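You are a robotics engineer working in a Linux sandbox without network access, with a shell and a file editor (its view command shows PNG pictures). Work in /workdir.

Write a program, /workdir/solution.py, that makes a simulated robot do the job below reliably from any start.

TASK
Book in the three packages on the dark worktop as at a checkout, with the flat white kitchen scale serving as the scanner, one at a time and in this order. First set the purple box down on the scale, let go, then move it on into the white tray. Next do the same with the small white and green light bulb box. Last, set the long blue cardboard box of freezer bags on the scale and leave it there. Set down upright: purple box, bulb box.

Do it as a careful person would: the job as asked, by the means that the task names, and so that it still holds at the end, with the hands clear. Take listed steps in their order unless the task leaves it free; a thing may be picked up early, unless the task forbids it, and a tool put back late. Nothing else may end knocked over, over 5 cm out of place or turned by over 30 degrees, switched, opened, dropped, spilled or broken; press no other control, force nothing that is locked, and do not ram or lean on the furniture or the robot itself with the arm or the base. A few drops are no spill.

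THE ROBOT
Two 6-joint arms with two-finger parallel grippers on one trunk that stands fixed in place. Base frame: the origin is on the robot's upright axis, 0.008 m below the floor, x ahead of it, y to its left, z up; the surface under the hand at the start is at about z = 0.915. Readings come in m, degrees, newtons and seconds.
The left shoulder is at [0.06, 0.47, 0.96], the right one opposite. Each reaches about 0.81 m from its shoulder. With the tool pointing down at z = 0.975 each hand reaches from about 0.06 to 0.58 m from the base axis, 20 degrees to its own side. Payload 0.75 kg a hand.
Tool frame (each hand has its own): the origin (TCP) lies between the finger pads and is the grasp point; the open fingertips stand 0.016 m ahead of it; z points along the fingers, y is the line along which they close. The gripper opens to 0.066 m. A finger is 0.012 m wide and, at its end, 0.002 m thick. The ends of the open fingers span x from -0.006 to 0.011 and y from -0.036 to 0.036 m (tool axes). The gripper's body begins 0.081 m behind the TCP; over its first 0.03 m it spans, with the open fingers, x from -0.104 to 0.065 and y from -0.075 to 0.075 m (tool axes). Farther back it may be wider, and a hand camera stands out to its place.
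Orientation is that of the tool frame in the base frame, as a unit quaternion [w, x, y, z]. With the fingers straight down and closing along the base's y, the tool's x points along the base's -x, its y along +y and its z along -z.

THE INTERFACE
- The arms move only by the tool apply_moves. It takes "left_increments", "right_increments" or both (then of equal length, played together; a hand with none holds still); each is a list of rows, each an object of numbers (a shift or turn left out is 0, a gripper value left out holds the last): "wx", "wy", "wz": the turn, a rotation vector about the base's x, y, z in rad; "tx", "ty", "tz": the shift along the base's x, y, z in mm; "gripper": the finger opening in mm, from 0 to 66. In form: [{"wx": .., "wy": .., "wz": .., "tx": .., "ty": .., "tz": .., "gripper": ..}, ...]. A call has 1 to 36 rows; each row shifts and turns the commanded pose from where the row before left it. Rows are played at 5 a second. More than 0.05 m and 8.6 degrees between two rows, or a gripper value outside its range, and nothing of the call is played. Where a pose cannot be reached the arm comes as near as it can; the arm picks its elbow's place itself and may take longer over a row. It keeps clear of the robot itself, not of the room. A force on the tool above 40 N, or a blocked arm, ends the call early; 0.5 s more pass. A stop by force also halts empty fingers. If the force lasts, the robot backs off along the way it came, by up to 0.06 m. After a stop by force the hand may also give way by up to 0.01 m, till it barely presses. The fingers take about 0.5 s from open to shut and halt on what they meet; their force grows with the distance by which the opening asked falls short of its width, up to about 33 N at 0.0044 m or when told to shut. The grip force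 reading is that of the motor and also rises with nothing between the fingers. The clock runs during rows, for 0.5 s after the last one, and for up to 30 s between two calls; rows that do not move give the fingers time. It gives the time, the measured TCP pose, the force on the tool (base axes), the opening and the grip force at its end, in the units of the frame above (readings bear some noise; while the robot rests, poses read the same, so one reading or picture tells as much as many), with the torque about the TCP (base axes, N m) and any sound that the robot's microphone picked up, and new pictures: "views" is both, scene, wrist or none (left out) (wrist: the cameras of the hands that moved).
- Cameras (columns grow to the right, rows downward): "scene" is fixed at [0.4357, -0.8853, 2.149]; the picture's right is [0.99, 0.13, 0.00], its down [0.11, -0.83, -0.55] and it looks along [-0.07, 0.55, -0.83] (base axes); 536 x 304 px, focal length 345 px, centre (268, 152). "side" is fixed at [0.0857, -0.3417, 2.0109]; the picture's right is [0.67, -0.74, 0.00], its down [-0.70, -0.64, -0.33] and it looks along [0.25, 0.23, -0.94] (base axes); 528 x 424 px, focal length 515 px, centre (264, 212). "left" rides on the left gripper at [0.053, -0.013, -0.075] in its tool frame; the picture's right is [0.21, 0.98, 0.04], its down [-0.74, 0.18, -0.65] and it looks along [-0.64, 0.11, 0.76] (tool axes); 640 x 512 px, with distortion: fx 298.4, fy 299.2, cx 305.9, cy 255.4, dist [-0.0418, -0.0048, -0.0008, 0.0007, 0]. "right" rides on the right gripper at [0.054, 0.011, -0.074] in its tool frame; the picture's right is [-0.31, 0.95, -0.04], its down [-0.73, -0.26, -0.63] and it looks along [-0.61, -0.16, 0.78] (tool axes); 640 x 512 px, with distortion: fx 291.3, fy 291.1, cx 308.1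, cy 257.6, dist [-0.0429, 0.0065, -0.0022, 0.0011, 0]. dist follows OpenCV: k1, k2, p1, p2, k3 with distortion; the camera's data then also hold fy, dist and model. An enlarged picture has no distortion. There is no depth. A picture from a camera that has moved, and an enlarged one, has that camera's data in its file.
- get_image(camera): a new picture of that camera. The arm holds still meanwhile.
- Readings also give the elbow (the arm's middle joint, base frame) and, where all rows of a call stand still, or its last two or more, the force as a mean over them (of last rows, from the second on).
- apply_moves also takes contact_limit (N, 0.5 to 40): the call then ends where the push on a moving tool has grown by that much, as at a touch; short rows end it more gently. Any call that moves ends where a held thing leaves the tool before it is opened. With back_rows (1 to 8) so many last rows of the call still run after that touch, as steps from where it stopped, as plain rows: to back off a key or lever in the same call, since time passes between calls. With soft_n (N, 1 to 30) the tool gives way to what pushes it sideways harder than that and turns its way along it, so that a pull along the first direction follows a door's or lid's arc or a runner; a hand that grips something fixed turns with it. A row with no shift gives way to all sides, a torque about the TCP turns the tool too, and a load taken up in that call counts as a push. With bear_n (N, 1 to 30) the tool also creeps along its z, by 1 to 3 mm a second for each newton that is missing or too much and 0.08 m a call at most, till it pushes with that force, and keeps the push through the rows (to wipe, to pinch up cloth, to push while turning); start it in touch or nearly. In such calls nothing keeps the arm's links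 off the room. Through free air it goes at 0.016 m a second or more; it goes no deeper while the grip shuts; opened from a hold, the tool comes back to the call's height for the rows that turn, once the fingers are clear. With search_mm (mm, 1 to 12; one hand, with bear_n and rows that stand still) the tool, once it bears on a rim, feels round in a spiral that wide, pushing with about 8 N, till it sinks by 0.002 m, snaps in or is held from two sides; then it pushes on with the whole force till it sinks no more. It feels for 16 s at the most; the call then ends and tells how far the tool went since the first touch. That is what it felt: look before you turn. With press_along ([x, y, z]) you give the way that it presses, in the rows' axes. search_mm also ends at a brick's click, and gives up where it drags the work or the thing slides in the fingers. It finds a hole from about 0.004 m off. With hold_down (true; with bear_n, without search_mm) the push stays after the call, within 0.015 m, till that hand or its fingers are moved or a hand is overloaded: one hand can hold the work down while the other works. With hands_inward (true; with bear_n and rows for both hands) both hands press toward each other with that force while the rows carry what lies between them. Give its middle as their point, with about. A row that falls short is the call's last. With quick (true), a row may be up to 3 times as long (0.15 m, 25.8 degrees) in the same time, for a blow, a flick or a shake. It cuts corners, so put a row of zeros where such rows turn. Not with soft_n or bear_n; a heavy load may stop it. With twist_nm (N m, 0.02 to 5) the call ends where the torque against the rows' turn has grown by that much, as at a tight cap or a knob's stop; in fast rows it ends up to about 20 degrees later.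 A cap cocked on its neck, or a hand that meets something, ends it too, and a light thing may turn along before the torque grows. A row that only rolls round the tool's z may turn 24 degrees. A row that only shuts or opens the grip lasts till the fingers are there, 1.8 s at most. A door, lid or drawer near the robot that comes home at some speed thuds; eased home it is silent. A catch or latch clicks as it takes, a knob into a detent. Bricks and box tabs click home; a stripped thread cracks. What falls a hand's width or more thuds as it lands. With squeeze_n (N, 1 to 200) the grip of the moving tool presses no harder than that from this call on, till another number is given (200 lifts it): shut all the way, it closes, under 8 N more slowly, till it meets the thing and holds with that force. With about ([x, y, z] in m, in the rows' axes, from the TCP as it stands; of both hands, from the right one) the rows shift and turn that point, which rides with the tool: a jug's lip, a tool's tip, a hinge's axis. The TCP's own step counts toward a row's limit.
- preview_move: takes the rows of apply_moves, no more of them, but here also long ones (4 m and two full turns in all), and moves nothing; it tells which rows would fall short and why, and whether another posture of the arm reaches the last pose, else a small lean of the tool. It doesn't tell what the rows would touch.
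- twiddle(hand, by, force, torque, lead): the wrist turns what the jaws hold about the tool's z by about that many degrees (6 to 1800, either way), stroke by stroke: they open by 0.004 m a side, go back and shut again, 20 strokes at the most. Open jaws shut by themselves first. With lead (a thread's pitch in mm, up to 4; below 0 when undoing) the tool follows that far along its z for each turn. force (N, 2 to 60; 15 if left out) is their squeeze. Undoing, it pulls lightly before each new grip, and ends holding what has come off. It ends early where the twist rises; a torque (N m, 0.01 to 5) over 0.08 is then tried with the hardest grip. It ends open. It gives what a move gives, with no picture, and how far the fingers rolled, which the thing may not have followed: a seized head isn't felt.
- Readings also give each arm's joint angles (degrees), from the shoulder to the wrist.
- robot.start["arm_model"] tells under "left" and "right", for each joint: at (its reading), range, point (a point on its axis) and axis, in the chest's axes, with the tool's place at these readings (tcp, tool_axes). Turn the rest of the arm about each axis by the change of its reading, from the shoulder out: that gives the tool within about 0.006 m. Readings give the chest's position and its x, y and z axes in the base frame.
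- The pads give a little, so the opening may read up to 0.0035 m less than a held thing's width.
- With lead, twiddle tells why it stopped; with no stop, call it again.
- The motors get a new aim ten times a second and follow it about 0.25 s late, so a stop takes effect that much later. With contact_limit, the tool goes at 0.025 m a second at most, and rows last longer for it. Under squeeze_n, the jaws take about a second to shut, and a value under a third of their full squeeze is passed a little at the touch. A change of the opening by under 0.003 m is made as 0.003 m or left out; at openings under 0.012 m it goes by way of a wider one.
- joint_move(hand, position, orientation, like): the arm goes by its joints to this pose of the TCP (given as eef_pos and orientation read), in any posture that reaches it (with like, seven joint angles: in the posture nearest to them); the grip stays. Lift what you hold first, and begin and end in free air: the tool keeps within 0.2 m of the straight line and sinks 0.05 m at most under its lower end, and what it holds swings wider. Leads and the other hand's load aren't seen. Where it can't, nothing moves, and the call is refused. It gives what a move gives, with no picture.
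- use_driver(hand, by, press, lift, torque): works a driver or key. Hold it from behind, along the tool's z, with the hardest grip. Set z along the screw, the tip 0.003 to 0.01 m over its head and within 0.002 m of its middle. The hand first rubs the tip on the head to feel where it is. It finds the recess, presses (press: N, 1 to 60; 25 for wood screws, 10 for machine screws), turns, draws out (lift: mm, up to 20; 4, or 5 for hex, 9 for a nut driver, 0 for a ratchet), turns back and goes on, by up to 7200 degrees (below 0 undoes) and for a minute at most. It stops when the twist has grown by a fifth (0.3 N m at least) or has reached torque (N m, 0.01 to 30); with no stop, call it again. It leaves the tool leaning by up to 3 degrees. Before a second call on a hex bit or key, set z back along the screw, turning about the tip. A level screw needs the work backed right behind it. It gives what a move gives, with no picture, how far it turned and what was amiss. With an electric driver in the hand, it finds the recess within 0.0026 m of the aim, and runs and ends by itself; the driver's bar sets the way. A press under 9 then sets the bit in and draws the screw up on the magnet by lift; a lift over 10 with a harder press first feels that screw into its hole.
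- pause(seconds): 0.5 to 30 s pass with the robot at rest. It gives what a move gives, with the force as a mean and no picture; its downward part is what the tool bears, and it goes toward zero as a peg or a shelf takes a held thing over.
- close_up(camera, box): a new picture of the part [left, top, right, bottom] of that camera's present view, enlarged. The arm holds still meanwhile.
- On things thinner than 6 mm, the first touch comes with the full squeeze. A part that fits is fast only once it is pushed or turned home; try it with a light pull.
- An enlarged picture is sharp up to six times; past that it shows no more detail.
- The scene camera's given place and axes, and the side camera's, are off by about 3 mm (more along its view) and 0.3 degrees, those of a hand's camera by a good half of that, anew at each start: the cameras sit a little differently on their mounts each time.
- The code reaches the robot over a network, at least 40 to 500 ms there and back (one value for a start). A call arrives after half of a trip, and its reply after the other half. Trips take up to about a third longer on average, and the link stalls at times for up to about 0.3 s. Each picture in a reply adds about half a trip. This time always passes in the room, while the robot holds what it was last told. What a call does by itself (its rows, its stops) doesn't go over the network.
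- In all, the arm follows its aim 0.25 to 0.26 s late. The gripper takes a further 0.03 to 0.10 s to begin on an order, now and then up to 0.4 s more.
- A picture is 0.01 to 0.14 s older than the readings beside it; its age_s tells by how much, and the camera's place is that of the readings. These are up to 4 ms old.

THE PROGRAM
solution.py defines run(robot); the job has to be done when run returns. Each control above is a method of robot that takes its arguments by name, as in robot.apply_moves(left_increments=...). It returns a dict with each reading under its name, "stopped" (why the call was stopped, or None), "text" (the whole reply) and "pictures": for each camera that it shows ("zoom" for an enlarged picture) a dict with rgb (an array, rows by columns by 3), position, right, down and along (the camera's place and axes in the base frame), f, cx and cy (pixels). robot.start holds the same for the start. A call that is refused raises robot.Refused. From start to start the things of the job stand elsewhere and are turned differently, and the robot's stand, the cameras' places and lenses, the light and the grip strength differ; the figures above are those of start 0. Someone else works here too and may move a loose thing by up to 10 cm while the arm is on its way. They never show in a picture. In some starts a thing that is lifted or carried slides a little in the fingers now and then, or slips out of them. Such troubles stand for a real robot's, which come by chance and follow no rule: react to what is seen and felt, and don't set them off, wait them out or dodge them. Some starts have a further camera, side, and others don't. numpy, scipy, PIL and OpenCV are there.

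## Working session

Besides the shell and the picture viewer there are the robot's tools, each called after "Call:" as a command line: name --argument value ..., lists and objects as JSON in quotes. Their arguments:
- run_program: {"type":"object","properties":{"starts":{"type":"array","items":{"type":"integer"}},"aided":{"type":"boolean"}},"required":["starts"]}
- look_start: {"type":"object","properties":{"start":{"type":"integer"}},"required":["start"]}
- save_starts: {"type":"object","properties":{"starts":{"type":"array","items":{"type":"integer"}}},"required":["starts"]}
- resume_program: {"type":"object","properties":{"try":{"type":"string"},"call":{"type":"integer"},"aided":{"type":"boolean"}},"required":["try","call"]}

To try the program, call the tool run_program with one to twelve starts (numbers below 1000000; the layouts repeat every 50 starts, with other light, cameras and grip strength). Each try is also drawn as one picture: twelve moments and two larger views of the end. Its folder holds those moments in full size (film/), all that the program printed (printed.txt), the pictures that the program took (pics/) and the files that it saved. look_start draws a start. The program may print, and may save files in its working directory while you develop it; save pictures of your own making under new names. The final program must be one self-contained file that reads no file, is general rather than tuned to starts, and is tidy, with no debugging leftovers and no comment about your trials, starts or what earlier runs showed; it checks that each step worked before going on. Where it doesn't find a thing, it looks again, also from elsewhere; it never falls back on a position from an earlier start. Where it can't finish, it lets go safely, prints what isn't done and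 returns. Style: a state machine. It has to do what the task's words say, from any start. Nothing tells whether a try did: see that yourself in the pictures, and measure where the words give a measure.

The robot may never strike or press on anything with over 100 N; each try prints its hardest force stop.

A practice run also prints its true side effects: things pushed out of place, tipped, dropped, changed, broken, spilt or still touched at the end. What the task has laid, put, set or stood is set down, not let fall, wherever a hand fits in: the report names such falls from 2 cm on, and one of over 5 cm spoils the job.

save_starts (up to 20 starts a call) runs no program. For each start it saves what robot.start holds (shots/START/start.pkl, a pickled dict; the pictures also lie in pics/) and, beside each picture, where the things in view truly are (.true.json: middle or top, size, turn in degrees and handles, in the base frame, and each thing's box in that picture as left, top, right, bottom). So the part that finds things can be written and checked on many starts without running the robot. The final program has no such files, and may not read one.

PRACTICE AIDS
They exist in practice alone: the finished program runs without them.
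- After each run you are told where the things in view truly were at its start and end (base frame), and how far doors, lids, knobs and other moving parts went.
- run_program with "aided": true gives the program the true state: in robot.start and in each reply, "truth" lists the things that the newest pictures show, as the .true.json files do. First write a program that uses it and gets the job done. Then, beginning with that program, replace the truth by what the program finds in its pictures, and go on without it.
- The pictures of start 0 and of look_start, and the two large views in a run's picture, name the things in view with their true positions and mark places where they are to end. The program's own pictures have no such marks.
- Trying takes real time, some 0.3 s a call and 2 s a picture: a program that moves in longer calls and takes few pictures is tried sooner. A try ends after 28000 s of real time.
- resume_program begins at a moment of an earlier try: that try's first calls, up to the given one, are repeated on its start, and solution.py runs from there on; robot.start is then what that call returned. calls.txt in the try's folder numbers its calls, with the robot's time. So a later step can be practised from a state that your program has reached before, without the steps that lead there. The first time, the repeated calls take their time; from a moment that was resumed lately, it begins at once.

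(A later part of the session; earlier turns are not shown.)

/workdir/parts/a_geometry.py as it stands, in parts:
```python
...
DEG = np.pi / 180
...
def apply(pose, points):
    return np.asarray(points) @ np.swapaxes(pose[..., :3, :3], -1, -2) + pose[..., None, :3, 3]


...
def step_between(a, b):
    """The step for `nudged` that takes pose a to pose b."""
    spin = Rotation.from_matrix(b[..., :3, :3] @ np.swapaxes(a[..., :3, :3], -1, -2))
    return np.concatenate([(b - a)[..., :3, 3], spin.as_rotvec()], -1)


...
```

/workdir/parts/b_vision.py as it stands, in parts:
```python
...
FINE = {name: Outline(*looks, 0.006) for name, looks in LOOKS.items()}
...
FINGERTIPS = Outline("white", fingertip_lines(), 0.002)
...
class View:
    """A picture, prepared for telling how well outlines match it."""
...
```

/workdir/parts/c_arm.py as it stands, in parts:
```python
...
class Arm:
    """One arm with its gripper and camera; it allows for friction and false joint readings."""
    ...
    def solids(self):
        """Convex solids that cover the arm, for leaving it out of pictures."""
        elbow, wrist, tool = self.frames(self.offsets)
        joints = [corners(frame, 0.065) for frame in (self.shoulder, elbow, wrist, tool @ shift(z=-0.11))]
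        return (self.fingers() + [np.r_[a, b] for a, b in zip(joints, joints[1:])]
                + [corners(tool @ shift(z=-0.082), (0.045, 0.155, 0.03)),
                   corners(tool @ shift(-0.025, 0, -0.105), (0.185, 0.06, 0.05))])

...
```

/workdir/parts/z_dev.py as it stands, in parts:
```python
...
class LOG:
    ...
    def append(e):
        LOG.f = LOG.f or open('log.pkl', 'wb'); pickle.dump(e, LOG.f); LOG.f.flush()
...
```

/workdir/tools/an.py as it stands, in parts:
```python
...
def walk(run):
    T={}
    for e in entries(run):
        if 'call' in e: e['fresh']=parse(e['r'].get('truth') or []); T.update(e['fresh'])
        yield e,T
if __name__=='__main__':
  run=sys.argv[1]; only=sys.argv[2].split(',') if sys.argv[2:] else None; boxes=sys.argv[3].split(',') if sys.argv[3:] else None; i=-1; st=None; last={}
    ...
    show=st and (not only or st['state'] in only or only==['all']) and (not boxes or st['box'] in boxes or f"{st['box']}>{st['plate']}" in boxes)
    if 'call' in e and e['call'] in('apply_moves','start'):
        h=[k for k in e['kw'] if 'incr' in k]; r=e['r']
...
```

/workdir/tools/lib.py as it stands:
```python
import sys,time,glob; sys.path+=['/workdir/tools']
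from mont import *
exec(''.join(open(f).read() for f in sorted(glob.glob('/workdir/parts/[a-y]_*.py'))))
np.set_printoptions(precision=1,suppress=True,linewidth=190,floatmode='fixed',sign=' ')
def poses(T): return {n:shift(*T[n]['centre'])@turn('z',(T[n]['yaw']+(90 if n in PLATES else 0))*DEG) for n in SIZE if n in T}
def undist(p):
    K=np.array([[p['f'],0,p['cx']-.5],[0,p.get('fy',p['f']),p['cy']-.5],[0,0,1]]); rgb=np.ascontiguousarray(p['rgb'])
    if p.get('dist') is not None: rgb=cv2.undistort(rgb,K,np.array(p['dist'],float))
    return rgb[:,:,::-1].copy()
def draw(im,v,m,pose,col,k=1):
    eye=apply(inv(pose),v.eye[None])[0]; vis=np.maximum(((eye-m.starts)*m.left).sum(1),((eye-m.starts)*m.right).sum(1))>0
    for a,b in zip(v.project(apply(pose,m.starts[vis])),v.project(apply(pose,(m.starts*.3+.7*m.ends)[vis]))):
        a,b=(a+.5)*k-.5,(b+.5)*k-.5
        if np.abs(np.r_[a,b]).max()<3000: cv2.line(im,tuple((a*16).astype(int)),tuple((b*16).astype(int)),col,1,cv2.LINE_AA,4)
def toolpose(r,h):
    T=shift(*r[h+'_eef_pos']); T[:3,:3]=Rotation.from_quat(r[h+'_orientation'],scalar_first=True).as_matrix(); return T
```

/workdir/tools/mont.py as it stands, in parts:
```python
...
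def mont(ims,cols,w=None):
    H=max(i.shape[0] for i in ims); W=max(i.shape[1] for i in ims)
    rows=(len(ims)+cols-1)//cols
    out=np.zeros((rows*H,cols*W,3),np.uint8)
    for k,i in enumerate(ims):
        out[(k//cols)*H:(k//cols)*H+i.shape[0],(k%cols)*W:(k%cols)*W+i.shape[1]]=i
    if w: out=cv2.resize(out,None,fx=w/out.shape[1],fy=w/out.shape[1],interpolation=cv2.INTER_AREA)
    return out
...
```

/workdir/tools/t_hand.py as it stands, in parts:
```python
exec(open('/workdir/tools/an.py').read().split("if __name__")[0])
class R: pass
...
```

Call:
run_program --starts '[3,5,15,6,7,8]' --aided true

```text
start 3: the program ran to its end; ended at 305 s after 231 calls; force stops 0; side effects: none; picture: runs/010_start3/film.png
truly, at the start (base frame, m): household box middle [0.444, -0.167, 0.948], turned 137.0 degrees; kitchen scale pan top [0.413, 0.011, 0.916], turned -82.0 degrees; fruit tray top [0.34, 0.268, 0.904], turned -86.0 degrees; bulb box middle [0.34, -0.275, 0.953], turned -137.0 degrees; household box middle [0.402, -0.467, 0.923], turned -167.0 degrees; kitchen scale tare button middle [0.317, -0.058, 0.917], slid to -0.0 (shut 0.0, open 0.002); kitchen scale middle [0.395, 0.008, 0.907], turned -82.0 degrees; mini oven function dial middle [0.518, -0.04, 1.115], turned to 0.0 degrees (shut 0.0, open 140.0); mini oven timer dial middle [0.518, -0.04, 1.019], turned to 0.0 degrees (shut 0.0, open 240.0); mini oven temperature dial middle [0.518, -0.04, 1.21], turned to 0.0 degrees (shut 0.0, open 240.0); mini oven door middle [0.52, 0.239, 1.11], turned to 0.0 degrees (shut 0.0, open 86.0); fruit tray middle [0.34, 0.268, 0.905], turned -86.0 degrees; blender plug middle [0.546, -0.267, 0.922], turned 10.0 degrees; blender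 speed dial middle [0.65, -0.244, 0.998], turned to 0.0 degrees (shut 0.0, open 120.0); drill bit case middle [0.679, -0.12, 1.029], turned -93.0 degrees; worktop drawer middle [0.472, 0.109, 0.752], slid to 0.0 (shut 0.0, open 0.4)
truly, at the end (base frame, m): household box middle [0.331, 0.314, 0.954], turned 3.0 degrees; kitchen scale pan top [0.413, 0.011, 0.916], turned -82.0 degrees; fruit tray top [0.341, 0.267, 0.904], turned -86.0 degrees; bulb box middle [0.344, 0.218, 0.959], turned 84.0 degrees; household box middle [0.406, -0.001, 0.941], turned -112.0 degrees; fruit tray middle [0.341, 0.267, 0.905], turned -86.0 degrees; kitchen scale tare button middle [0.317, -0.058, 0.917], slid to -0.0 (shut 0.0, open 0.002); mini oven door middle [0.52, 0.239, 1.11], turned to 0.0 degrees (shut 0.0, open 86.0); kitchen scale middle [0.395, 0.008, 0.907], turned -82.0 degrees
truly, parts that move: kitchen scale tare button slides from 0 (shut) to 2 (open) mm: -0 at the start, -0 to -0 on the way, -0 at the end; mini oven function dial turns from 0 (shut) to 140 (open) degrees: 0 at the start, 0 to 0 on the way, 0 at the end; mini oven timer dial turns from 0 (shut) to 240 (open) degrees: 0 at the start, 0 to 0 on the way, 0 at the end; mini oven temperature dial turns from 0 (shut) to 240 (open) degrees: 0 at the start, 0 to 0 on the way, 0 at the end; mini oven door turns from 0 (shut) to 86 (open) degrees: 0 at the start, 0 to 0 on the way, 0 at the end; blender speed dial turns from 0 (shut) to 120 (open) degrees: 0 at the start, 0 to 0 on the way, 0 at the end; worktop drawer slides from 0 (shut) to 400 (open) mm: 0 at the start, 0 to 0 on the way, 0 at the end; drill bit case lid turns from 0 (shut) to 100 (open) degrees: 0 at the start, 0 to 0 on the way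, 0 at the end
done: purple box, scale
done: purple box, tray
done: bulb box, scale
done: bulb box, tray
the blue box slid in the fingers
done: blue box, scale

start 5: the program ran to its end; ended at 330 s after 207 calls; force stops 0; side effects: none; picture: runs/010_start5/film.png
truly, at the start (base frame, m): household box middle [0.37, -0.115, 0.963], turned 81.0 degrees; kitchen scale pan top [0.479, 0.075, 0.931], turned -90.0 degrees; fruit tray top [0.423, 0.321, 0.919], turned -91.0 degrees; bulb box middle [0.451, -0.222, 0.968], turned -150.0 degrees; household box middle [0.518, -0.341, 0.938], turned -138.0 degrees; kitchen scale tare button middle [0.375, 0.021, 0.932], slid to -0.0 (shut 0.0, open 0.002); kitchen scale middle [0.461, 0.075, 0.922], turned -90.0 degrees; fruit tray middle [0.423, 0.321, 0.92], turned -91.0 degrees; mini oven function dial middle [0.598, 0.024, 1.13], turned to 0.0 degrees (shut 0.0, open 140.0); mini oven timer dial middle [0.598, 0.024, 1.034], turned to 0.0 degrees (shut 0.0, open 240.0); mini oven temperature dial middle [0.598, 0.024, 1.225], turned to 0.0 degrees (shut 0.0, open 240.0); mini oven door middle [0.597, 0.303, 1.125], turned to 0.0 degrees (shut 0.0, open 86.0); blender plug middle [0.645, -0.182, 0.937], turned 4.0 degrees
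truly, at the end (base frame, m): household box middle [0.428, 0.374, 0.969], turned 179.0 degrees; kitchen scale pan top [0.479, 0.075, 0.931], turned -90.0 degrees; fruit tray top [0.425, 0.321, 0.919], turned -91.0 degrees; bulb box middle [0.425, 0.271, 0.974], turned 179.0 degrees; household box middle [0.452, 0.051, 0.956], turned -120.0 degrees; fruit tray middle [0.425, 0.321, 0.92], turned -91.0 degrees; kitchen scale tare button middle [0.375, 0.021, 0.932], slid to -0.0 (shut 0.0, open 0.002)
truly, parts that move: kitchen scale tare button slides from 0 (shut) to 2 (open) mm: -0 at the start, -0 to -0 on the way, -0 at the end; mini oven function dial turns from 0 (shut) to 140 (open) degrees: 0 at the start, 0 to 0 on the way, 0 at the end; mini oven timer dial turns from 0 (shut) to 240 (open) degrees: 0 at the start, 0 to 0 on the way, 0 at the end; mini oven temperature dial turns from 0 (shut) to 240 (open) degrees: 0 at the start, 0 to 0 on the way, 0 at the end; mini oven door turns from 0 (shut) to 86 (open) degrees: 0 at the start, 0 to 0 on the way, 0 at the end; worktop drawer slides from 0 (shut) to 400 (open) mm: 0 at the start, 0 to 0 on the way, 0 at the end; drill bit case lid turns from 0 (shut) to 100 (open) degrees: 0 at the start, 0 to 0 on the way, 0 at the end; mini oven rack slides from 0 (shut) to 140 (open) mm: 0 at the start, 0 to 0 on the way, 0 at the end
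done: purple box, scale
done: purple box, tray
done: bulb box, scale
done: bulb box, tray
done: blue box, scale

start 15: the program ran to its end; ended at 347 s after 235 calls; force stops 1, the hardest at 40 N; side effects: none; picture: runs/010_start15/film.png
truly, at the start (base frame, m): household box middle [0.53, -0.089, 0.95], turned 58.0 degrees; kitchen scale pan top [0.547, 0.084, 0.918], turned -95.0 degrees; fruit tray top [0.49, 0.34, 0.906], turned -80.0 degrees; bulb box middle [0.56, -0.193, 0.955], turned -159.0 degrees; household box middle [0.555, -0.289, 0.925], turned 163.0 degrees; kitchen scale tare button middle [0.439, 0.037, 0.919], slid to -0.0 (shut 0.0, open 0.002); kitchen scale middle [0.529, 0.085, 0.909], turned -95.0 degrees; fruit tray middle [0.49, 0.34, 0.907], turned -80.0 degrees; mini oven function dial middle [0.672, 0.055, 1.117], turned to 0.0 degrees (shut 0.0, open 140.0); mini oven timer dial middle [0.672, 0.055, 1.021], turned to 0.0 degrees (shut 0.0, open 240.0); mini oven temperature dial middle [0.672, 0.055, 1.212], turned to 0.0 degrees (shut 0.0, open 240.0)
truly, at the end (base frame, m): household box middle [0.476, 0.383, 0.956], turned -171.0 degrees; kitchen scale pan top [0.547, 0.084, 0.918], turned -95.0 degrees; fruit tray top [0.492, 0.34, 0.906], turned -80.0 degrees; bulb box middle [0.497, 0.286, 0.961], turned -62.0 degrees; household box middle [0.531, 0.067, 0.943], turned -124.0 degrees
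truly, parts that move: kitchen scale tare button slides from 0 (shut) to 2 (open) mm: -0 at the start, -0 to -0 on the way, -0 at the end; mini oven function dial turns from 0 (shut) to 140 (open) degrees: 0 at the start, 0 to 0 on the way, 0 at the end; mini oven timer dial turns from 0 (shut) to 240 (open) degrees: 0 at the start, 0 to 0 on the way, 0 at the end; mini oven temperature dial turns from 0 (shut) to 240 (open) degrees: 0 at the start, 0 to 0 on the way, 0 at the end; blender speed dial turns from 0 (shut) to 120 (open) degrees: 0 at the start, 0 to 0 on the way, 0 at the end; worktop drawer slides from 0 (shut) to 400 (open) mm: 0 at the start, 0 to 0 on the way, 0 at the end; drill bit case lid turns from 0 (shut) to 100 (open) degrees: 0 at the start, 0 to 0 on the way, 0 at the end; mini oven door turns from 0 (shut) to 86 (open) degrees: 0 at the start, 0 to 0 on the way, 0 at the end
grasp: stopped in row 4 (right hand): the force on the tool passed its limit at 40 N (the readings are from after the stop); the commanded pose is now the measured one
the purple box slid in the fingers
the purple box slid in the fingers
done: purple box, scale
done: purple box, tray
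done: bulb box, scale
done: bulb box, tray
the blue box slid in the fingers
done: blue box, scale

start 6: the program ran to its end; ended at 314 s after 231 calls; force stops 0; side effects: none; picture: runs/010_start6/film.png
truly, at the start (base frame, m): household box middle [0.418, -0.245, 0.952], turned -20.0 degrees; kitchen scale pan top [0.466, -0.04, 0.92], turned -93.0 degrees; fruit tray top [0.434, 0.186, 0.908], turned -92.0 degrees; bulb box middle [0.374, -0.366, 0.957], turned 155.0 degrees; household box middle [0.436, -0.482, 0.927], turned 9.0 degrees; kitchen scale tare button middle [0.359, -0.089, 0.921], slid to -0.0 (shut 0.0, open 0.002); kitchen scale middle [0.448, -0.039, 0.911], turned -93.0 degrees; fruit tray middle [0.434, 0.186, 0.909], turned -92.0 degrees; mini oven function dial middle [0.575, -0.091, 1.119], turned to 0.0 degrees (shut 0.0, open 140.0); mini oven timer dial middle [0.575, -0.091, 1.023], turned to 0.0 degrees (shut 0.0, open 240.0); mini oven temperature dial middle [0.575, -0.091, 1.214], turned to 0.0 degrees (shut 0.0, open 240.0); mini oven door middle [0.589, 0.188, 1.114], turned to 0.0 degrees (shut 0.0, open 86.0); blender plug middle [0.616, -0.315, 0.926], turned -3.0 degrees; worktop drawer middle [0.535, 0.06, 0.756], slid to 0.0 (shut 0.0, open 0.4)
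truly, at the end (base frame, m): household box middle [0.436, 0.236, 0.958], turned 177.0 degrees; kitchen scale pan top [0.466, -0.04, 0.92], turned -93.0 degrees; fruit tray top [0.435, 0.186, 0.908], turned -93.0 degrees; bulb box middle [0.433, 0.134, 0.963], turned -164.0 degrees; household box middle [0.463, -0.054, 0.945], turned 57.0 degrees; kitchen scale tare button middle [0.359, -0.089, 0.921], slid to -0.0 (shut 0.0, open 0.002); fruit tray middle [0.435, 0.186, 0.909], turned -93.0 degrees
truly, parts that move: kitchen scale tare button slides from 0 (shut) to 2 (open) mm: -0 at the start, -0 to -0 on the way, -0 at the end; mini oven function dial turns from 0 (shut) to 140 (open) degrees: 0 at the start, 0 to 0 on the way, 0 at the end; mini oven timer dial turns from 0 (shut) to 240 (open) degrees: 0 at the start, 0 to 0 on the way, 0 at the end; mini oven temperature dial turns from 0 (shut) to 240 (open) degrees: 0 at the start, 0 to 0 on the way, 0 at the end; mini oven door turns from 0 (shut) to 86 (open) degrees: 0 at the start, 0 to 0 on the way, 0 at the end; worktop drawer slides from 0 (shut) to 400 (open) mm: 0 at the start, 0 to 0 on the way, 0 at the end; washing machine power button slides from 0 (shut) to 3 (open) mm: -0 at the start, -0 to -0 on the way, -0 at the end; blender speed dial turns from 0 (shut) to 120 (open) degrees: 0 at the start, 0 to 0 on the way, 0 at the end
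done: purple box, scale
done: purple box, tray
done: bulb box, scale
done: bulb box, tray
the blue box slid in the fingers
done: blue box, scale

start 7: the program ran to its end; ended at 409 s after 343 calls; force stops 0; side effects: none; picture: runs/010_start7/film.png
truly, at the start (base frame, m): household box middle [0.348, -0.217, 0.967], turned 66.0 degrees; kitchen scale pan top [0.425, -0.053, 0.935], turned -102.0 degrees; fruit tray top [0.401, 0.19, 0.923], turned -98.0 degrees; bulb box middle [0.412, -0.351, 0.972], turned 131.0 degrees; household box middle [0.406, -0.48, 0.942], turned -31.0 degrees; kitchen scale tare button middle [0.312, -0.086, 0.936], slid to -0.0 (shut 0.0, open 0.002); mini oven function dial middle [0.524, -0.118, 1.134], turned to 0.0 degrees (shut 0.0, open 140.0); mini oven timer dial middle [0.524, -0.118, 1.038], turned to 0.0 degrees (shut 0.0, open 240.0); kitchen scale middle [0.407, -0.05, 0.926], turned -102.0 degrees; mini oven temperature dial middle [0.524, -0.118, 1.229], turned to 0.0 degrees (shut 0.0, open 240.0); fruit tray middle [0.401, 0.19, 0.924], turned -98.0 degrees; mini oven door middle [0.567, 0.158, 1.129], turned to 0.0 degrees (shut 0.0, open 86.0); blender plug middle [0.561, -0.3, 0.941], turned -14.0 degrees; blender speed dial middle [0.625, -0.339, 1.017], turned to 0.0 degrees (shut 0.0, open 120.0); drill bit case middle [0.678, -0.221, 1.048], turned -98.0 degrees; drill bit case lid middle [0.68, -0.199, 1.048], turned to 0.0 degrees (shut 0.0, open 100.0)
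truly, at the end (base frame, m): household box middle [0.411, 0.239, 0.973], turned 172.0 degrees; kitchen scale pan top [0.425, -0.053, 0.935], turned -102.0 degrees; fruit tray top [0.402, 0.189, 0.923], turned -98.0 degrees; bulb box middle [0.397, 0.137, 0.978], turned -88.0 degrees; household box middle [0.417, -0.066, 0.96], turned 59.0 degrees; kitchen scale tare button middle [0.312, -0.086, 0.936], slid to -0.0 (shut 0.0, open 0.002); fruit tray middle [0.402, 0.189, 0.924], turned -98.0 degrees; kitchen scale middle [0.407, -0.05, 0.926], turned -102.0 degrees; washing machine power button middle [0.316, 0.537, 0.849], slid to -0.0 (shut 0.0, open 0.003)
truly, parts that move: kitchen scale tare button slides from 0 (shut) to 2 (open) mm: -0 at the start, -0 to -0 on the way, -0 at the end; mini oven function dial turns from 0 (shut) to 140 (open) degrees: 0 at the start, 0 to 0 on the way, 0 at the end; mini oven timer dial turns from 0 (shut) to 240 (open) degrees: 0 at the start, 0 to 0 on the way, 0 at the end; mini oven temperature dial turns from 0 (shut) to 240 (open) degrees: 0 at the start, 0 to 0 on the way, 0 at the end; mini oven door turns from 0 (shut) to 86 (open) degrees: 0 at the start, 0 to 0 on the way, 0 at the end; blender speed dial turns from 0 (shut) to 120 (open) degrees: 0 at the start, 0 to 0 on the way, 0 at the end; drill bit case lid turns from 0 (shut) to 100 (open) degrees: 0 at the start, 0 to 0 on the way, 0 at the end; worktop drawer slides from 0 (shut) to 400 (open) mm: 0 at the start, 0 to 0 on the way, 0 at the end
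done: purple box, scale
the purple box slid in the fingers
done: purple box, tray
done: bulb box, scale
done: bulb box, tray
the scale has been moved
the blue box slid in the fingers
the scale has been moved
the scale has been moved
the scale has been moved
the blue box slid in the fingers
the scale has been moved
carry: the blue box cannot be carried
done: blue box, scale

start 8: the program ran to its end; ended at 289 s after 216 calls; force stops 0; side effects: none; picture: runs/010_start8/film.png
truly, at the start (base frame, m): household box middle [0.368, -0.126, 0.958], turned -175.0 degrees; kitchen scale pan top [0.449, 0.041, 0.926], turned -93.0 degrees; fruit tray top [0.41, 0.286, 0.914], turned -93.0 degrees; bulb box middle [0.464, -0.246, 0.963], turned 179.0 degrees; household box middle [0.473, -0.385, 0.933], turned 165.0 degrees; kitchen scale tare button middle [0.342, -0.008, 0.927], slid to -0.0 (shut 0.0, open 0.002); kitchen scale middle [0.431, 0.042, 0.917], turned -93.0 degrees; fruit tray middle [0.41, 0.286, 0.915], turned -93.0 degrees; mini oven function dial middle [0.573, -0.005, 1.125], turned to 0.0 degrees (shut 0.0, open 140.0); mini oven timer dial middle [0.573, -0.005, 1.029], turned to 0.0 degrees (shut 0.0, open 240.0); mini oven temperature dial middle [0.573, -0.005, 1.22], turned to 0.0 degrees (shut 0.0, open 240.0); mini oven door middle [0.576, 0.274, 1.12], turned to 0.0 degrees (shut 0.0, open 86.0); blender plug middle [0.601, -0.208, 0.932], turned 10.0 degrees; worktop drawer middle [0.527, 0.144, 0.762], slid to 0.0 (shut 0.0, open 0.4)
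truly, at the end (base frame, m): household box middle [0.409, 0.335, 0.964], turned -2.0 degrees; kitchen scale pan top [0.449, 0.041, 0.926], turned -93.0 degrees; fruit tray top [0.412, 0.285, 0.914], turned -93.0 degrees; bulb box middle [0.406, 0.234, 0.969], turned -172.0 degrees; household box middle [0.432, 0.021, 0.951], turned -123.0 degrees; fruit tray middle [0.412, 0.285, 0.915], turned -93.0 degrees; kitchen scale tare button middle [0.342, -0.008, 0.927], slid to -0.0 (shut 0.0, open 0.002)
truly, parts that move: kitchen scale tare button slides from 0 (shut) to 2 (open) mm: -0 at the start, -0 to -0 on the way, -0 at the end; mini oven function dial turns from 0 (shut) to 140 (open) degrees: 0 at the start, 0 to 0 on the way, 0 at the end; mini oven timer dial turns from 0 (shut) to 240 (open) degrees: 0 at the start, 0 to 0 on the way, 0 at the end; mini oven temperature dial turns from 0 (shut) to 240 (open) degrees: 0 at the start, 0 to 0 on the way, 0 at the end; mini oven door turns from 0 (shut) to 86 (open) degrees: 0 at the start, 0 to 0 on the way, 0 at the end; worktop drawer slides from 0 (shut) to 400 (open) mm: 0 at the start, 0 to 0 on the way, 0 at the end; drill bit case lid turns from 0 (shut) to 100 (open) degrees: 0 at the start, 0 to 0 on the way, 0 at the end; blender speed dial turns from 0 (shut) to 120 (open) degrees: 0 at the start, 0 to 0 on the way, 0 at the end
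the purple box slid in the fingers
done: purple box, scale
done: purple box, tray
done: bulb box, scale
done: bulb box, tray
done: blue box, scale
```

```bash
cd /workdir && python tools/an.py runs/010_start7 aim | cut -c1-120 | tail -42; python tools/an.py runs/010_start15 approach,grasp,recover 'purple>scale' | cut -c1-150 | head -70
```

```text
      accept scale 0.62 [ 1.8  3.0 -9.0  0.0  0.0  0.6]
aim bulb tray left
   149 close_up side ([0.396, 0.14, 1.012], -88.0, 1)
      accept tray 0.75 [ 2.2  2.1 -9.0  0.0  0.0 -0.8]
aim blue scale right
   192 close_up side ([0.424, -0.058, 0.979], 58.0, 1)
   193 close_up side ([0.424, -0.058, 0.979], 58.0, 1)
      accept scale 0.48 [ -36.0 -618.4   -9.0    0.0    0.0   97.0]
   194 close_up side ([0.424, -0.058, 0.979], 58.0, 1)
      accept purple 0.58 [ 2.2  5.4 -9.0  0.0  0.0  0.4]
   195 close_up side ([0.424, -0.058, 0.979], 58.0, 1)
      accept bulb 0.56 [ 1.8  4.5 -9.0 -0.0  0.0 -0.1]
aim blue scale right
   228 close_up side ([0.38, -0.649, 0.982], -145.0, 1)
      accept scale 0.67 [ 0.9  3.7 -9.0  0.0  0.0  0.4]
   229 close_up side ([0.38, -0.649, 0.982], -145.0, 1)
      accept purple 0.59 [ 2.3  5.5 -9.0  0.0  0.0  0.4]
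   230 close_up side ([0.38, -0.649, 0.982], -145.0, 1)
      accept bulb 0.57 [ 1.8  4.5 -9.0 -0.0  0.0 -0.1]
aim blue scale right
   260 close_up side ([0.42, -0.062, 0.981], 58.0, 1)
   261 close_up side ([0.42, -0.062, 0.981], 58.0, 1)
      accept scale 0.48 [ -36.0 -618.4   -9.0    0.0    0.0   97.0]
   262 close_up side ([0.42, -0.062, 0.981], 58.0, 1)
      accept purple 0.58 [ 2.1  5.5 -9.0  0.0  0.0  0.4]
   263 close_up side ([0.42, -0.062, 0.981], 58.0, 1)
      accept bulb 0.56 [ 1.8  4.5 -9.0  0.0  0.0 -0.0]
aim blue scale right
   293 close_up side ([0.381, -0.648, 0.978], -145.0, 1)
      accept scale 0.67 [ 0.9  3.7 -9.0  0.0  0.0  0.4]
   294 close_up side ([0.381, -0.648, 0.978], -145.0, 1)
      accept purple 0.59 [ 2.3  5.5 -9.0  0.0  0.0  0.4]
   295 close_up side ([0.381, -0.648, 0.978], -145.0, 1)
      accept bulb 0.57 [ 1.8  4.5 -9.0  0.0  0.0 -0.1]
aim blue scale right
   327 close_up side ([0.416, -0.066, 0.982], 59.0, 2)
   328 close_up side ([0.416, -0.066, 0.982], 59.0, 2)
      accept scale 0.48 [ -35.9 -618.3   -9.0    0.0    0.0   96.8]
   329 close_up side ([0.416, -0.066, 0.982], 59.0, 2)
      accept purple 0.58 [ 2.1  5.4 -9.0  0.0  0.0  0.4]
   330 close_up side ([0.416, -0.066, 0.982], 59.0, 2)
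      accept bulb 0.56 [ 1.8  4.5 -9.0  0.0  0.0 -0.1]
approach purple scale right
   8 r n7 cmd [  77.2 -107.2  -19.1] got [  78.1 -103.9  -28.5] F [ 11   6   1] 0.0661 
   9 get_image right ([0.53, -0.089, 0.95], 58.0, 0)
      fit purple 0.73 [-0.6  2.4  3.6  0.5 -0.7  0.4]
      fit purple 0.73 [-0.6  2.3  3.6  0.5 -0.7  0.4]
      fit purple 0.73 [-0.6  2.4  3.6  0.5 -0.6  0.4]
      learn True [-2.1  0.1  5.5 -0.5  0.6 -0.7]
grasp purple scale right [ 0.5  0.3 -0.1 -1.4  0.9  0.3 -0.2  0.9  5.7] [ 1.5  0.3 -0.1]
   10 r n4 cmd [ 11.3  11.3 -12.0] got [ 8.3  6.3 -4.6] F [-11  -7  -1] 0.0661 
   11 r n3 cmd [ 4.6  6.3 -9.6] got [ 4.8  5.6 -8.2] F [-13  -8  -1] 0.0661 
   12 get_image right ([0.53, -0.089, 0.95], 58.0, 0)
      fit purple 0.73 [-0.8  4.4  5.7  0.7 -0.7  1.2]
      fit purple 0.73 [-0.8  4.5  5.7  0.7 -0.7  1.2]
      fit purple 0.73 [-0.8  4.5  5.7  0.7 -0.7  1.2]
   13 r n2 cmd [ 1.7  5.2 -4.7] got [ 1.8  6.0 -3.6] F [-13  -6  -1] 0.0661 
   14 r n3 cmd [ 6.0  3.7 -4.9] got [ 5.3  3.9 -1.9] F [-8 -4  4] 0.0658 
   15 r n7 cmd [ 13.1  22.9 -24.0] got [14.0 22.7 -9.4] F [-12  -7  10] 0.0655 
   16 r n6 cmd [  8.7  15.5 -28.1] got [10.5 16.7 -3.7] F [-19 -11  18] 0.0655 
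   17 r n5 cmd [ -4.8  -3.2 -29.3] got [-0.2  0.3 -0.6] F [-17  -8  31] 0.0658 
   18 r n5 cmd [ -1.1  -2.2 -22.8] got [ 0.5 -0.3  2.1] F [-2 -2  4] 0.0658 stopped in row 4 (right hand): the force on the tool passed its limit at 4
recover purple scale right
   19 r n5 cmd [ 0  0  0] got [ 0.0  0.0  0.1] F [-2 -1  3] 0.0658 
   20 r n3 cmd [-6.2 -9.0 13.0] got [-4.6 -6.6  1.9] F [14  9 -2] 0.0661 
   21 r n4 cmd [ -6.7 -11.2  11.4] got [ -6.5 -10.5  10.3] F [15 11 -1] 0.0661 
   22 r n5 cmd [ -9.1 -14.3  12.6] got [ -8.3 -15.2  14.1] F [15  9 -2] 0.0661 
approach purple scale right
   26 r n14 cmd [ 365.8   60.9 -108.9] got [ 365.8   57.0 -111.4] F [-11  -5   1] 0.0661 
   27 get_image right ([0.53, -0.089, 0.95], 58.0, 0)
      fit purple 0.60 [ 0.5  5.0  1.9 -1.8  1.8  0.5]
      fit purple 0.61 [ 2.1  5.5  2.5 -0.0  0.3 -0.5]
      fit purple 0.61 [ 2.0  5.5  2.5 -0.0  0.4 -0.4]
      learn True [-4.7 -4.7  5.0  0.0 -0.3  0.3]
grasp purple scale right [ 0.4  0.1  0.1 -1.1  1.0 -0.1 -1.2  0.8  7.4] [ 1.5  0.3 -0.1]
   28 r n9 cmd [ 25.1  45.6 -16.8] got [ 23.6  44.9 -16.6] F [-11  -8   2] 0.0661 
   29 r n3 cmd [ 6.4  5.7 -1.5] got [ 5.7  5.5 -1.6] F [-11  -8   1] 0.0661 
   30 get_image right ([0.53, -0.089, 0.95], 58.0, 0)
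      fit purple 0.64 [-1.0  2.0  6.5 -0.2  0.0 -0.5]
      fit purple 0.64 [-0.6  2.0  6.6 -0.1 -0.0 -0.9]
      fit purple 0.64 [-0.9  2.0  6.6 -0.2 -0.0 -0.6]
   31 r n2 cmd [ 0.2  1.7  0.9] got [ 1.0  1.5  0.7] F [-11  -8  -1] 0.0661 
   32 r n3 cmd [ 3.6  6.3 -2.6] got [ 4.2  6.3 -3.3] F [-12  -7   2] 0.0661 
   33 r n6 cmd [ 16.2  26.9 -13.8] got [ 15.4  26.2 -13.7] F [-10 -10   3] 0.0661 
   34 r n5 cmd [12.5 18.8 -8.9] got [11.2 18.9 -9.6] F [-11  -8   2] 0.0661 
   35 r n5 cmd [ 0  0  0] got [ 0.1  0.7 -0.7] F [-10  -8   2] 0.05 
```

```bash
cd /workdir && cat > tools/slide.py <<'E'
exec(open('/workdir/tools/an.py').read().split("if __name__")[0])
# true box position in the (estimated) tool frame, against the believed one, at each in-hand look
for run in sys.argv[1:]:
    st=None; o=''; fits=[]; n=0
    for e,T in walk(run):
        if 'state' in e:
            if e['state'] in('release','recover','give_up') and o:
                if n>1: print(run[-2:],st['box'],st['plate'],o)
                o=''; n=0
            st=e
            if e['state']=='carry': n+=1; o+='\n   carry held '+str((step_between(inv(e['plan']['grip']),inv(e['held']))*np.repeat([1000,1/DEG],3))[[0,2,4]])
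        if e.get('call')=='apply_moves': last=e['r']
        if e.get('call')=='get_image' and st['state']=='carry' and st['box'] in e['fresh']:
            class R: start=last
            a=Arm(R,st['hand']); a.offsets=st['offsets']; t=e['fresh'][st['box']]
            d=(apply(inv(a.pose),[t['centre']])[0]-inv(st['plan']['grip'])[:3,3])*1000; o+=f" |{d[0]:.0f},{d[2]:.0f},t{t.get('tilt')}"
        if 'fit' in e and st['state']=='carry': o+=f" {e['match']*100:.0f}"
E
python tools/slide.py runs/010_start{3,15,6,7,8} | cut -c1-220
```

```text
t3 blue scale 
   carry held [ 0.0  0.0  0.0] |10,3,t0 51 53 53 |11,3,t0 51 53 32 |11,3,t0 54 56 56 |11,3,t0 53 55 27 |11,4,t1 50 27 27 |13,7,t1 36 56 56
   carry held [-4.4  6.1 -1.3] |13,7,t1 56 53 53 |13,8,t1 53 50 52
15 purple scale 
   carry held [ 0.0  0.0  0.0] |4,2,t0 22 63 63
   carry held [-4.3 -3.7 10.2] |5,1,t0 60 67 67 |6,-0,t2 56 51 51 |6,-1,t5 43 58 56
   carry held [-3.0 -8.2 22.0] |6,-1,t5 58 60 60 |7,-3,t14 51 46 46 |6,-4,t23 56 56 57
15 blue scale 
   carry held [ 0.0  0.0  0.0] |2,5,t1 7 29 29 |3,5,t1 5 28 20 |3,5,t1 5 28 28 |3,4,t0 6 16 27 |5,4,t1 15 31 26
   carry held [-11.4  -5.0  -4.7] |5,4,t1 28 31 31 |5,3,t3 32 31 32 |5,3,t5 31 33 31
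t6 blue scale 
   carry held [ 0.0  0.0  0.0] |6,4,t0 47 48 48 |9,8,t2 34 54 54
   carry held [ 5.0  4.4 -2.4] |8,9,t2 52 53 53 |9,8,t1 55 55 55 |9,7,t1 55 55 55 |9,8,t0 55 55 55 |9,8,t1 56 56 56 |9,7,t1 56 56 56
t7 purple tray 
   carry held [ 0.0  0.0  0.0] |4,5,t0 38 63 63
   carry held [13.1 10.0 -0.6] |5,5,t0 63 63 63 |6,5,t0 60 60 60 |6,5,t0 60 60 60 |7,5,t0 60 60 60 |8,5,t0 63 63 63 |7,5,t0 60 61 61 |8,4,t0 61 61 61
t7 blue scale 
   carry held [ 0.0  0.0  0.0] |0,-11,t0 61 63 63 |1,-11,t0 61 62 62 |1,-11,t0 56 58 58 |1,-11,t0 58 61 61 |3,-11,t1 58 54 60 |3,-11,t1 58 58 61 |4,-12,t1 60 63 58
   carry held [ 0.0  0.0  0.0] |4,-12,t1 57 61 61 |3,-11,t1 58 62 58 |2,-11,t1 58 61 61 |2,-12,t1 56 58 58 |1,-11,t1 60 61 61 |1,-11,t1 54 58 58 |1,-11,t2 62 59 59 |0,-11,t1 63 66 66 |0,-11,t1 65 67 67 |-0,-11,t1 65 68 6
   carry held [-3.4  5.8 -1.0] |1,-6,t2 67 65 65 |2,-6,t1 63 60 63
   carry held [-3.4  5.8 -1.0] |2,-6,t1 63 59 59 |2,-6,t1 68 65 65 |1,-6,t1 68 65 65 |1,-6,t0 69 64 66 |1,-7,t1 69 65 67 |1,-7,t0 70 68 66 |1,-6,t0 70 68 68 |1,-6,t1 71 68 68 |2,-6,t1 66 64 64 |2,-6,t0 67 64 64 |3,-6,t1 
   carry held [-3.4  5.8 -1.0] |6,-7,t1 67 64 60 |5,-5,t0 67 64 67 |4,-4,t1 67 66 66 |4,-4,t1 67 66 66 |3,-4,t1 68 66 66 |2,-4,t1 70 68 68 |2,-4,t1 70 67 70 |2,-4,t1 70 68 68 |2,-4,t1 69 67 69 |2,-4,t1 71 69 68 |2,-1,t1 
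   carry held [-3.4  5.8 -1.0] |3,-2,t1 63 62 64 |3,-2,t1 67 68 68 |3,-1,t1 70 69 70 |2,-1,t1 68 70 69 |2,-2,t1 70 66 70 |3,-2,t1 70 70 67 |3,1,t1 54 73 69
   carry held [-7.4 15.3 -1.0] |3,1,t1 72 68 72 |3,1,t1 72 72 67 |3,0,t1 70 65 65 |4,1,t1 70 71 69 |5,0,t1 68 65 68 |4,1,t1 68 68 70 |5,0,t1 68 68 68 |7,-0,t1 68 69 68 |8,-0,t2 69 69 69
   carry held [-7.4 15.3 -1.0]
t8 purple scale 
   carry held [ 0.0  0.0  0.0] |-3,-1,t1 34 35 35 |-3,-1,t1 34 44 44
   carry held [-4.6 -0.5  0.4] |-3,-1,t1 44 44 38 |-3,-1,t1 44 46 54 |-2,-2,t0 43 29 53 |-2,-3,t0 48 48 57 |-1,-4,t0 35 29 41 |0,-4,t0 34 41 41
```

```bash
cd /workdir && cat > tools/show.py <<'E'
exec(open('/workdir/tools/an.py').read().split("if __name__")[0])
# show.py run:call,call ... : pictures with the best fit made on them
ims=[]
for spec in sys.argv[1:]:
    run,calls=spec.split(':'); calls=list(map(int,calls.split(','))); i=-1; cur=None; items=[]
    for e,T in walk('runs/'+run):
        if 'call' in e:
            i+=1; cur=None
            if i in calls: cur=[undist(list(e['r']['pictures'].values())[0]),{},i]; items.append(cur)
        if 'fit' in e and cur and e['match']>cur[1].get(e['fit'],dict(match=-1))['match']: cur[1][e['fit']]=e
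    for im,fits,i in items:
        for n,e in fits.items():
            v=View.__new__(View); v.matrix,v.eye=e['matrix'],e['eye']; draw(im,v,FINE.get(n,FINGERTIPS),e['pose'],(0,0,255))
        cv2.putText(im,f"{run[4:]} {i} "+' '.join(f"{n[:3]}{e['match']*100:.0f}" for n,e in fits.items()),(5,20),0,.6,(0,255,255),2); ims.append(im)
c=min(len(ims),3 if len(ims)!=4 else 2); cv2.imwrite('/workdir/v/a.png',mont(ims,c,min(1500,c*600)))
E
python tools/an.py runs/010_start15 carry,set_down,release 'purple>scale' | cut -c1-130 | grep -v inhand| head -48; python tools/an.py runs/010_start15 approach,grasp,carry 'blue>scale' | egrep "get_image|fit" | uniq -w 20 | head -12;  python tools/an.py runs/010_start7 approach,grasp,carry 'purple>tray' | uniq -w 20| head -22 | cut -c1-130
```

```text
carry purple scale right
   36 r n8 cmd [-1.0 -0.6 65.8] got [  3.4   1.5  43.2] F [ 5  2 -7] 0.05 
   37 get_image right ([0.534, -0.088, 0.992], 58.0, 0)
carry purple scale right
   38 r n3 cmd [-0.1 -0.0  7.3] got [-0.1  0.7  7.4] F [ 2  0 -9] 0.05 
   39 get_image right ([0.533, -0.088, 0.998], 58.0, 0)
   40 r n6 cmd [ -4.1  61.3 -22.5] got [-5.6 58.5 -3.1] F [-14  -9   0] 0.05 
   41 get_image right ([0.524, -0.028, 0.995], 70.0, 2)
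   42 r n6 cmd [-0.6 62.3 -4.0] got [-0.7 61.6 -7.0] F [-16 -11   0] 0.05 
   43 get_image right ([0.521, 0.035, 0.988], 80.0, 5)
carry purple scale right
   44 r n4 cmd [-2.2 -1.5 40.8] got [  1.6   2.5  13.5] F [-1  1 -9] 0.05 
   45 get_image right ([0.522, 0.037, 1.001], 80.0, 5)
   46 r n5 cmd [  3.1  24.4 -35.7] got [ 0.9 21.1 -7.6] F [-17 -12   1] 0.05 
   47 get_image right ([0.522, 0.062, 0.997], 83.0, 14)
   48 r n5 cmd [  0.7  24.4 -12.9] got [  0.5  24.8 -13.6] F [-16 -14   2] 0.05 
   49 get_image right ([0.522, 0.09, 0.988], 87.0, 23)
set_down purple scale right
   51 r n3 cmd [ 2.5 -1.9 -7.1] got [ 0.1  1.4 -0.4] F [-18 -12   4] 0.05 
   52 r n2 cmd [-1.2 -1.0 -9.7] got [-0.1 -0.1 -0.1] F [ 6  6  7] 0.0497 
   53 r n2 cmd [-0.0 -0.1 -4.0] got [ 0.2 -0.2 -0.2] F [ 3  5  8] 0.0497 
   54 r n2 cmd [-0.2 -0.2 11.4] got [ 0.2 -0.2  0.0] F [ 0  3  4] 0.0497 
release purple scale right
   55 r n5 cmd [ 0  0  0] got [ 0.0 -0.4  0.0] F [ 2  3  0] 0.0658 
   56 r n3 cmd [ -2.2 -11.4  17.0] got [ -1.0 -11.0 -11.2] F [19 17 -6] 0.0658 
   57 r n4 cmd [ -3.3 -13.7  10.2] got [ -2.7 -13.3  13.0] F [17 14 -5] 0.0658 
   58 r n4 cmd [ -3.8 -20.0  -3.4] got [ -3.2 -20.0  -2.4] F [18 14 -5] 0.0658 
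   59 r n5 cmd [ -5.4 -24.5  -2.3] got [ -5.7 -23.8  -1.3] F [18 13 -5] 0.0658 
   60 r n4 cmd [ -1.9 -20.7   0.0] got [ -1.3 -21.2   1.7] F [16 11 -6] 0.0658 
   61 r n4 cmd [ -5.1 -18.9  -3.3] got [ -6.0 -20.4  -1.8] F [16 10 -6] 0.0658 
   62 get_image right ([0.523, 0.099, 0.968], 87.0, 0)
      fit purple 0.61 [ 2.1  5.9  6.4 -0.9  0.7 -5.4]
      fit purple 0.61 [ 2.4  6.4  7.1 -0.5  0.5 -5.5]
      fit purple 0.61 [ 2.5  6.4  7.1 -0.8  0.6 -5.6]
   196 get_image right ([0.555, -0.289, 0.925], 163.0, 0)
      fit blue 0.74 [-2.4  0.1  6.0  0.0 -0.0 -0.1]
   199 get_image right ([0.555, -0.289, 0.925], 163.0, 0)
      fit blue 0.69 [-4.1  1.2  6.8  0.0 -0.1 -0.1]
   206 get_image right ([0.554, -0.289, 0.966], 162.0, 1)
   208 get_image right ([0.539, -0.199, 0.964], 176.0, 1)
   210 get_image right ([0.529, -0.115, 0.965], -169.0, 1)
   212 get_image right ([0.525, -0.039, 0.964], -154.0, 0)
   214 get_image right ([0.526, 0.027, 0.961], -139.0, 1)
   215 get_image right ([0.526, 0.027, 0.961], -139.0, 1)
   217 get_image right ([0.53, 0.047, 0.958], -132.0, 3)
   219 get_image right ([0.532, 0.066, 0.954], -124.0, 5)
approach purple tray left
   44 l n14 cmd [  74.3 -237.5   -0.9] got [  76.5 -237.7   -7.3] F [-17  13  -6] 0.0659 
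   45 get_image left ([0.415, -0.052, 0.985], 88.0, 0)
      fit purple 0.74 [  6.4   3.0 -11.4   0.0  -0.3   0.7]
      learn True [-4.4  0.8  2.4 -0.0  0.4 -0.0]
grasp purple tray left [-0.5  0.7  0.2  3.1  0.4 -1.5  0.5  0.1 -0.5] [-0.9  1.8  3.6]
   46 l n3 cmd [ 1.6 -8.8  1.2] got [ 2.3 -6.6  1.0] F [-14  14  -5] 0.0659 
   47 l n3 cmd [-0.1 -5.9 -5.4] got [-0.4 -5.8 -5.4] F [-14  15  -6] 0.0659 
   48 get_image left ([0.415, -0.052, 0.985], 88.0, 0)
      fit purple 0.75 [  3.1   2.0 -10.2  -0.1  -0.1   0.3]
   49 l n2 cmd [ 0.5 -3.4 -3.1] got [ 1.1 -3.5 -3.3] F [-14  14  -5] 0.0659 
   50 l n3 cmd [-0.7 -5.5 -5.5] got [-0.8 -6.2 -5.6] F [-15  15  -4] 0.0659 
   51 l n5 cmd [ -0.3 -18.6 -19.5] got [ -0.7 -18.3 -20.8] F [-14  16  -4] 0.0659 
   52 l n4 cmd [  0.4 -14.3 -12.5] got [ -0.8 -14.8 -12.3] F [-14  17  -5] 0.0659 
   53 l n5 cmd [ 0  0  0] got [ 1.7 -0.7  0.5] F [-2  4  3] 0.0486 
carry purple tray left
   54 l n5 cmd [-4.3  2.9 47.1] got [-0.8  0.4 22.7] F [ -4   5 -10] 0.0486 
   55 get_image left ([0.416, -0.051, 0.991], 88.0, 0)
      inhand 0.38 [ 0.7  0.2 -2.9  0.0 -0.1 -0.5]
      inhand 0.63 [13.1 -0.0 10.0  0.2 -0.6 -0.4]
carry purple tray left
   56 l n4 cmd [ 0.9 -1.4  0.7] got [-2.3  0.1 17.2] F [-15  16  -9] 0.0486 
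```

```bash
cd /workdir && python tools/show.py 010_start15:12,30,37,41,43,49,199,206,214
```

```text
(no output)
```

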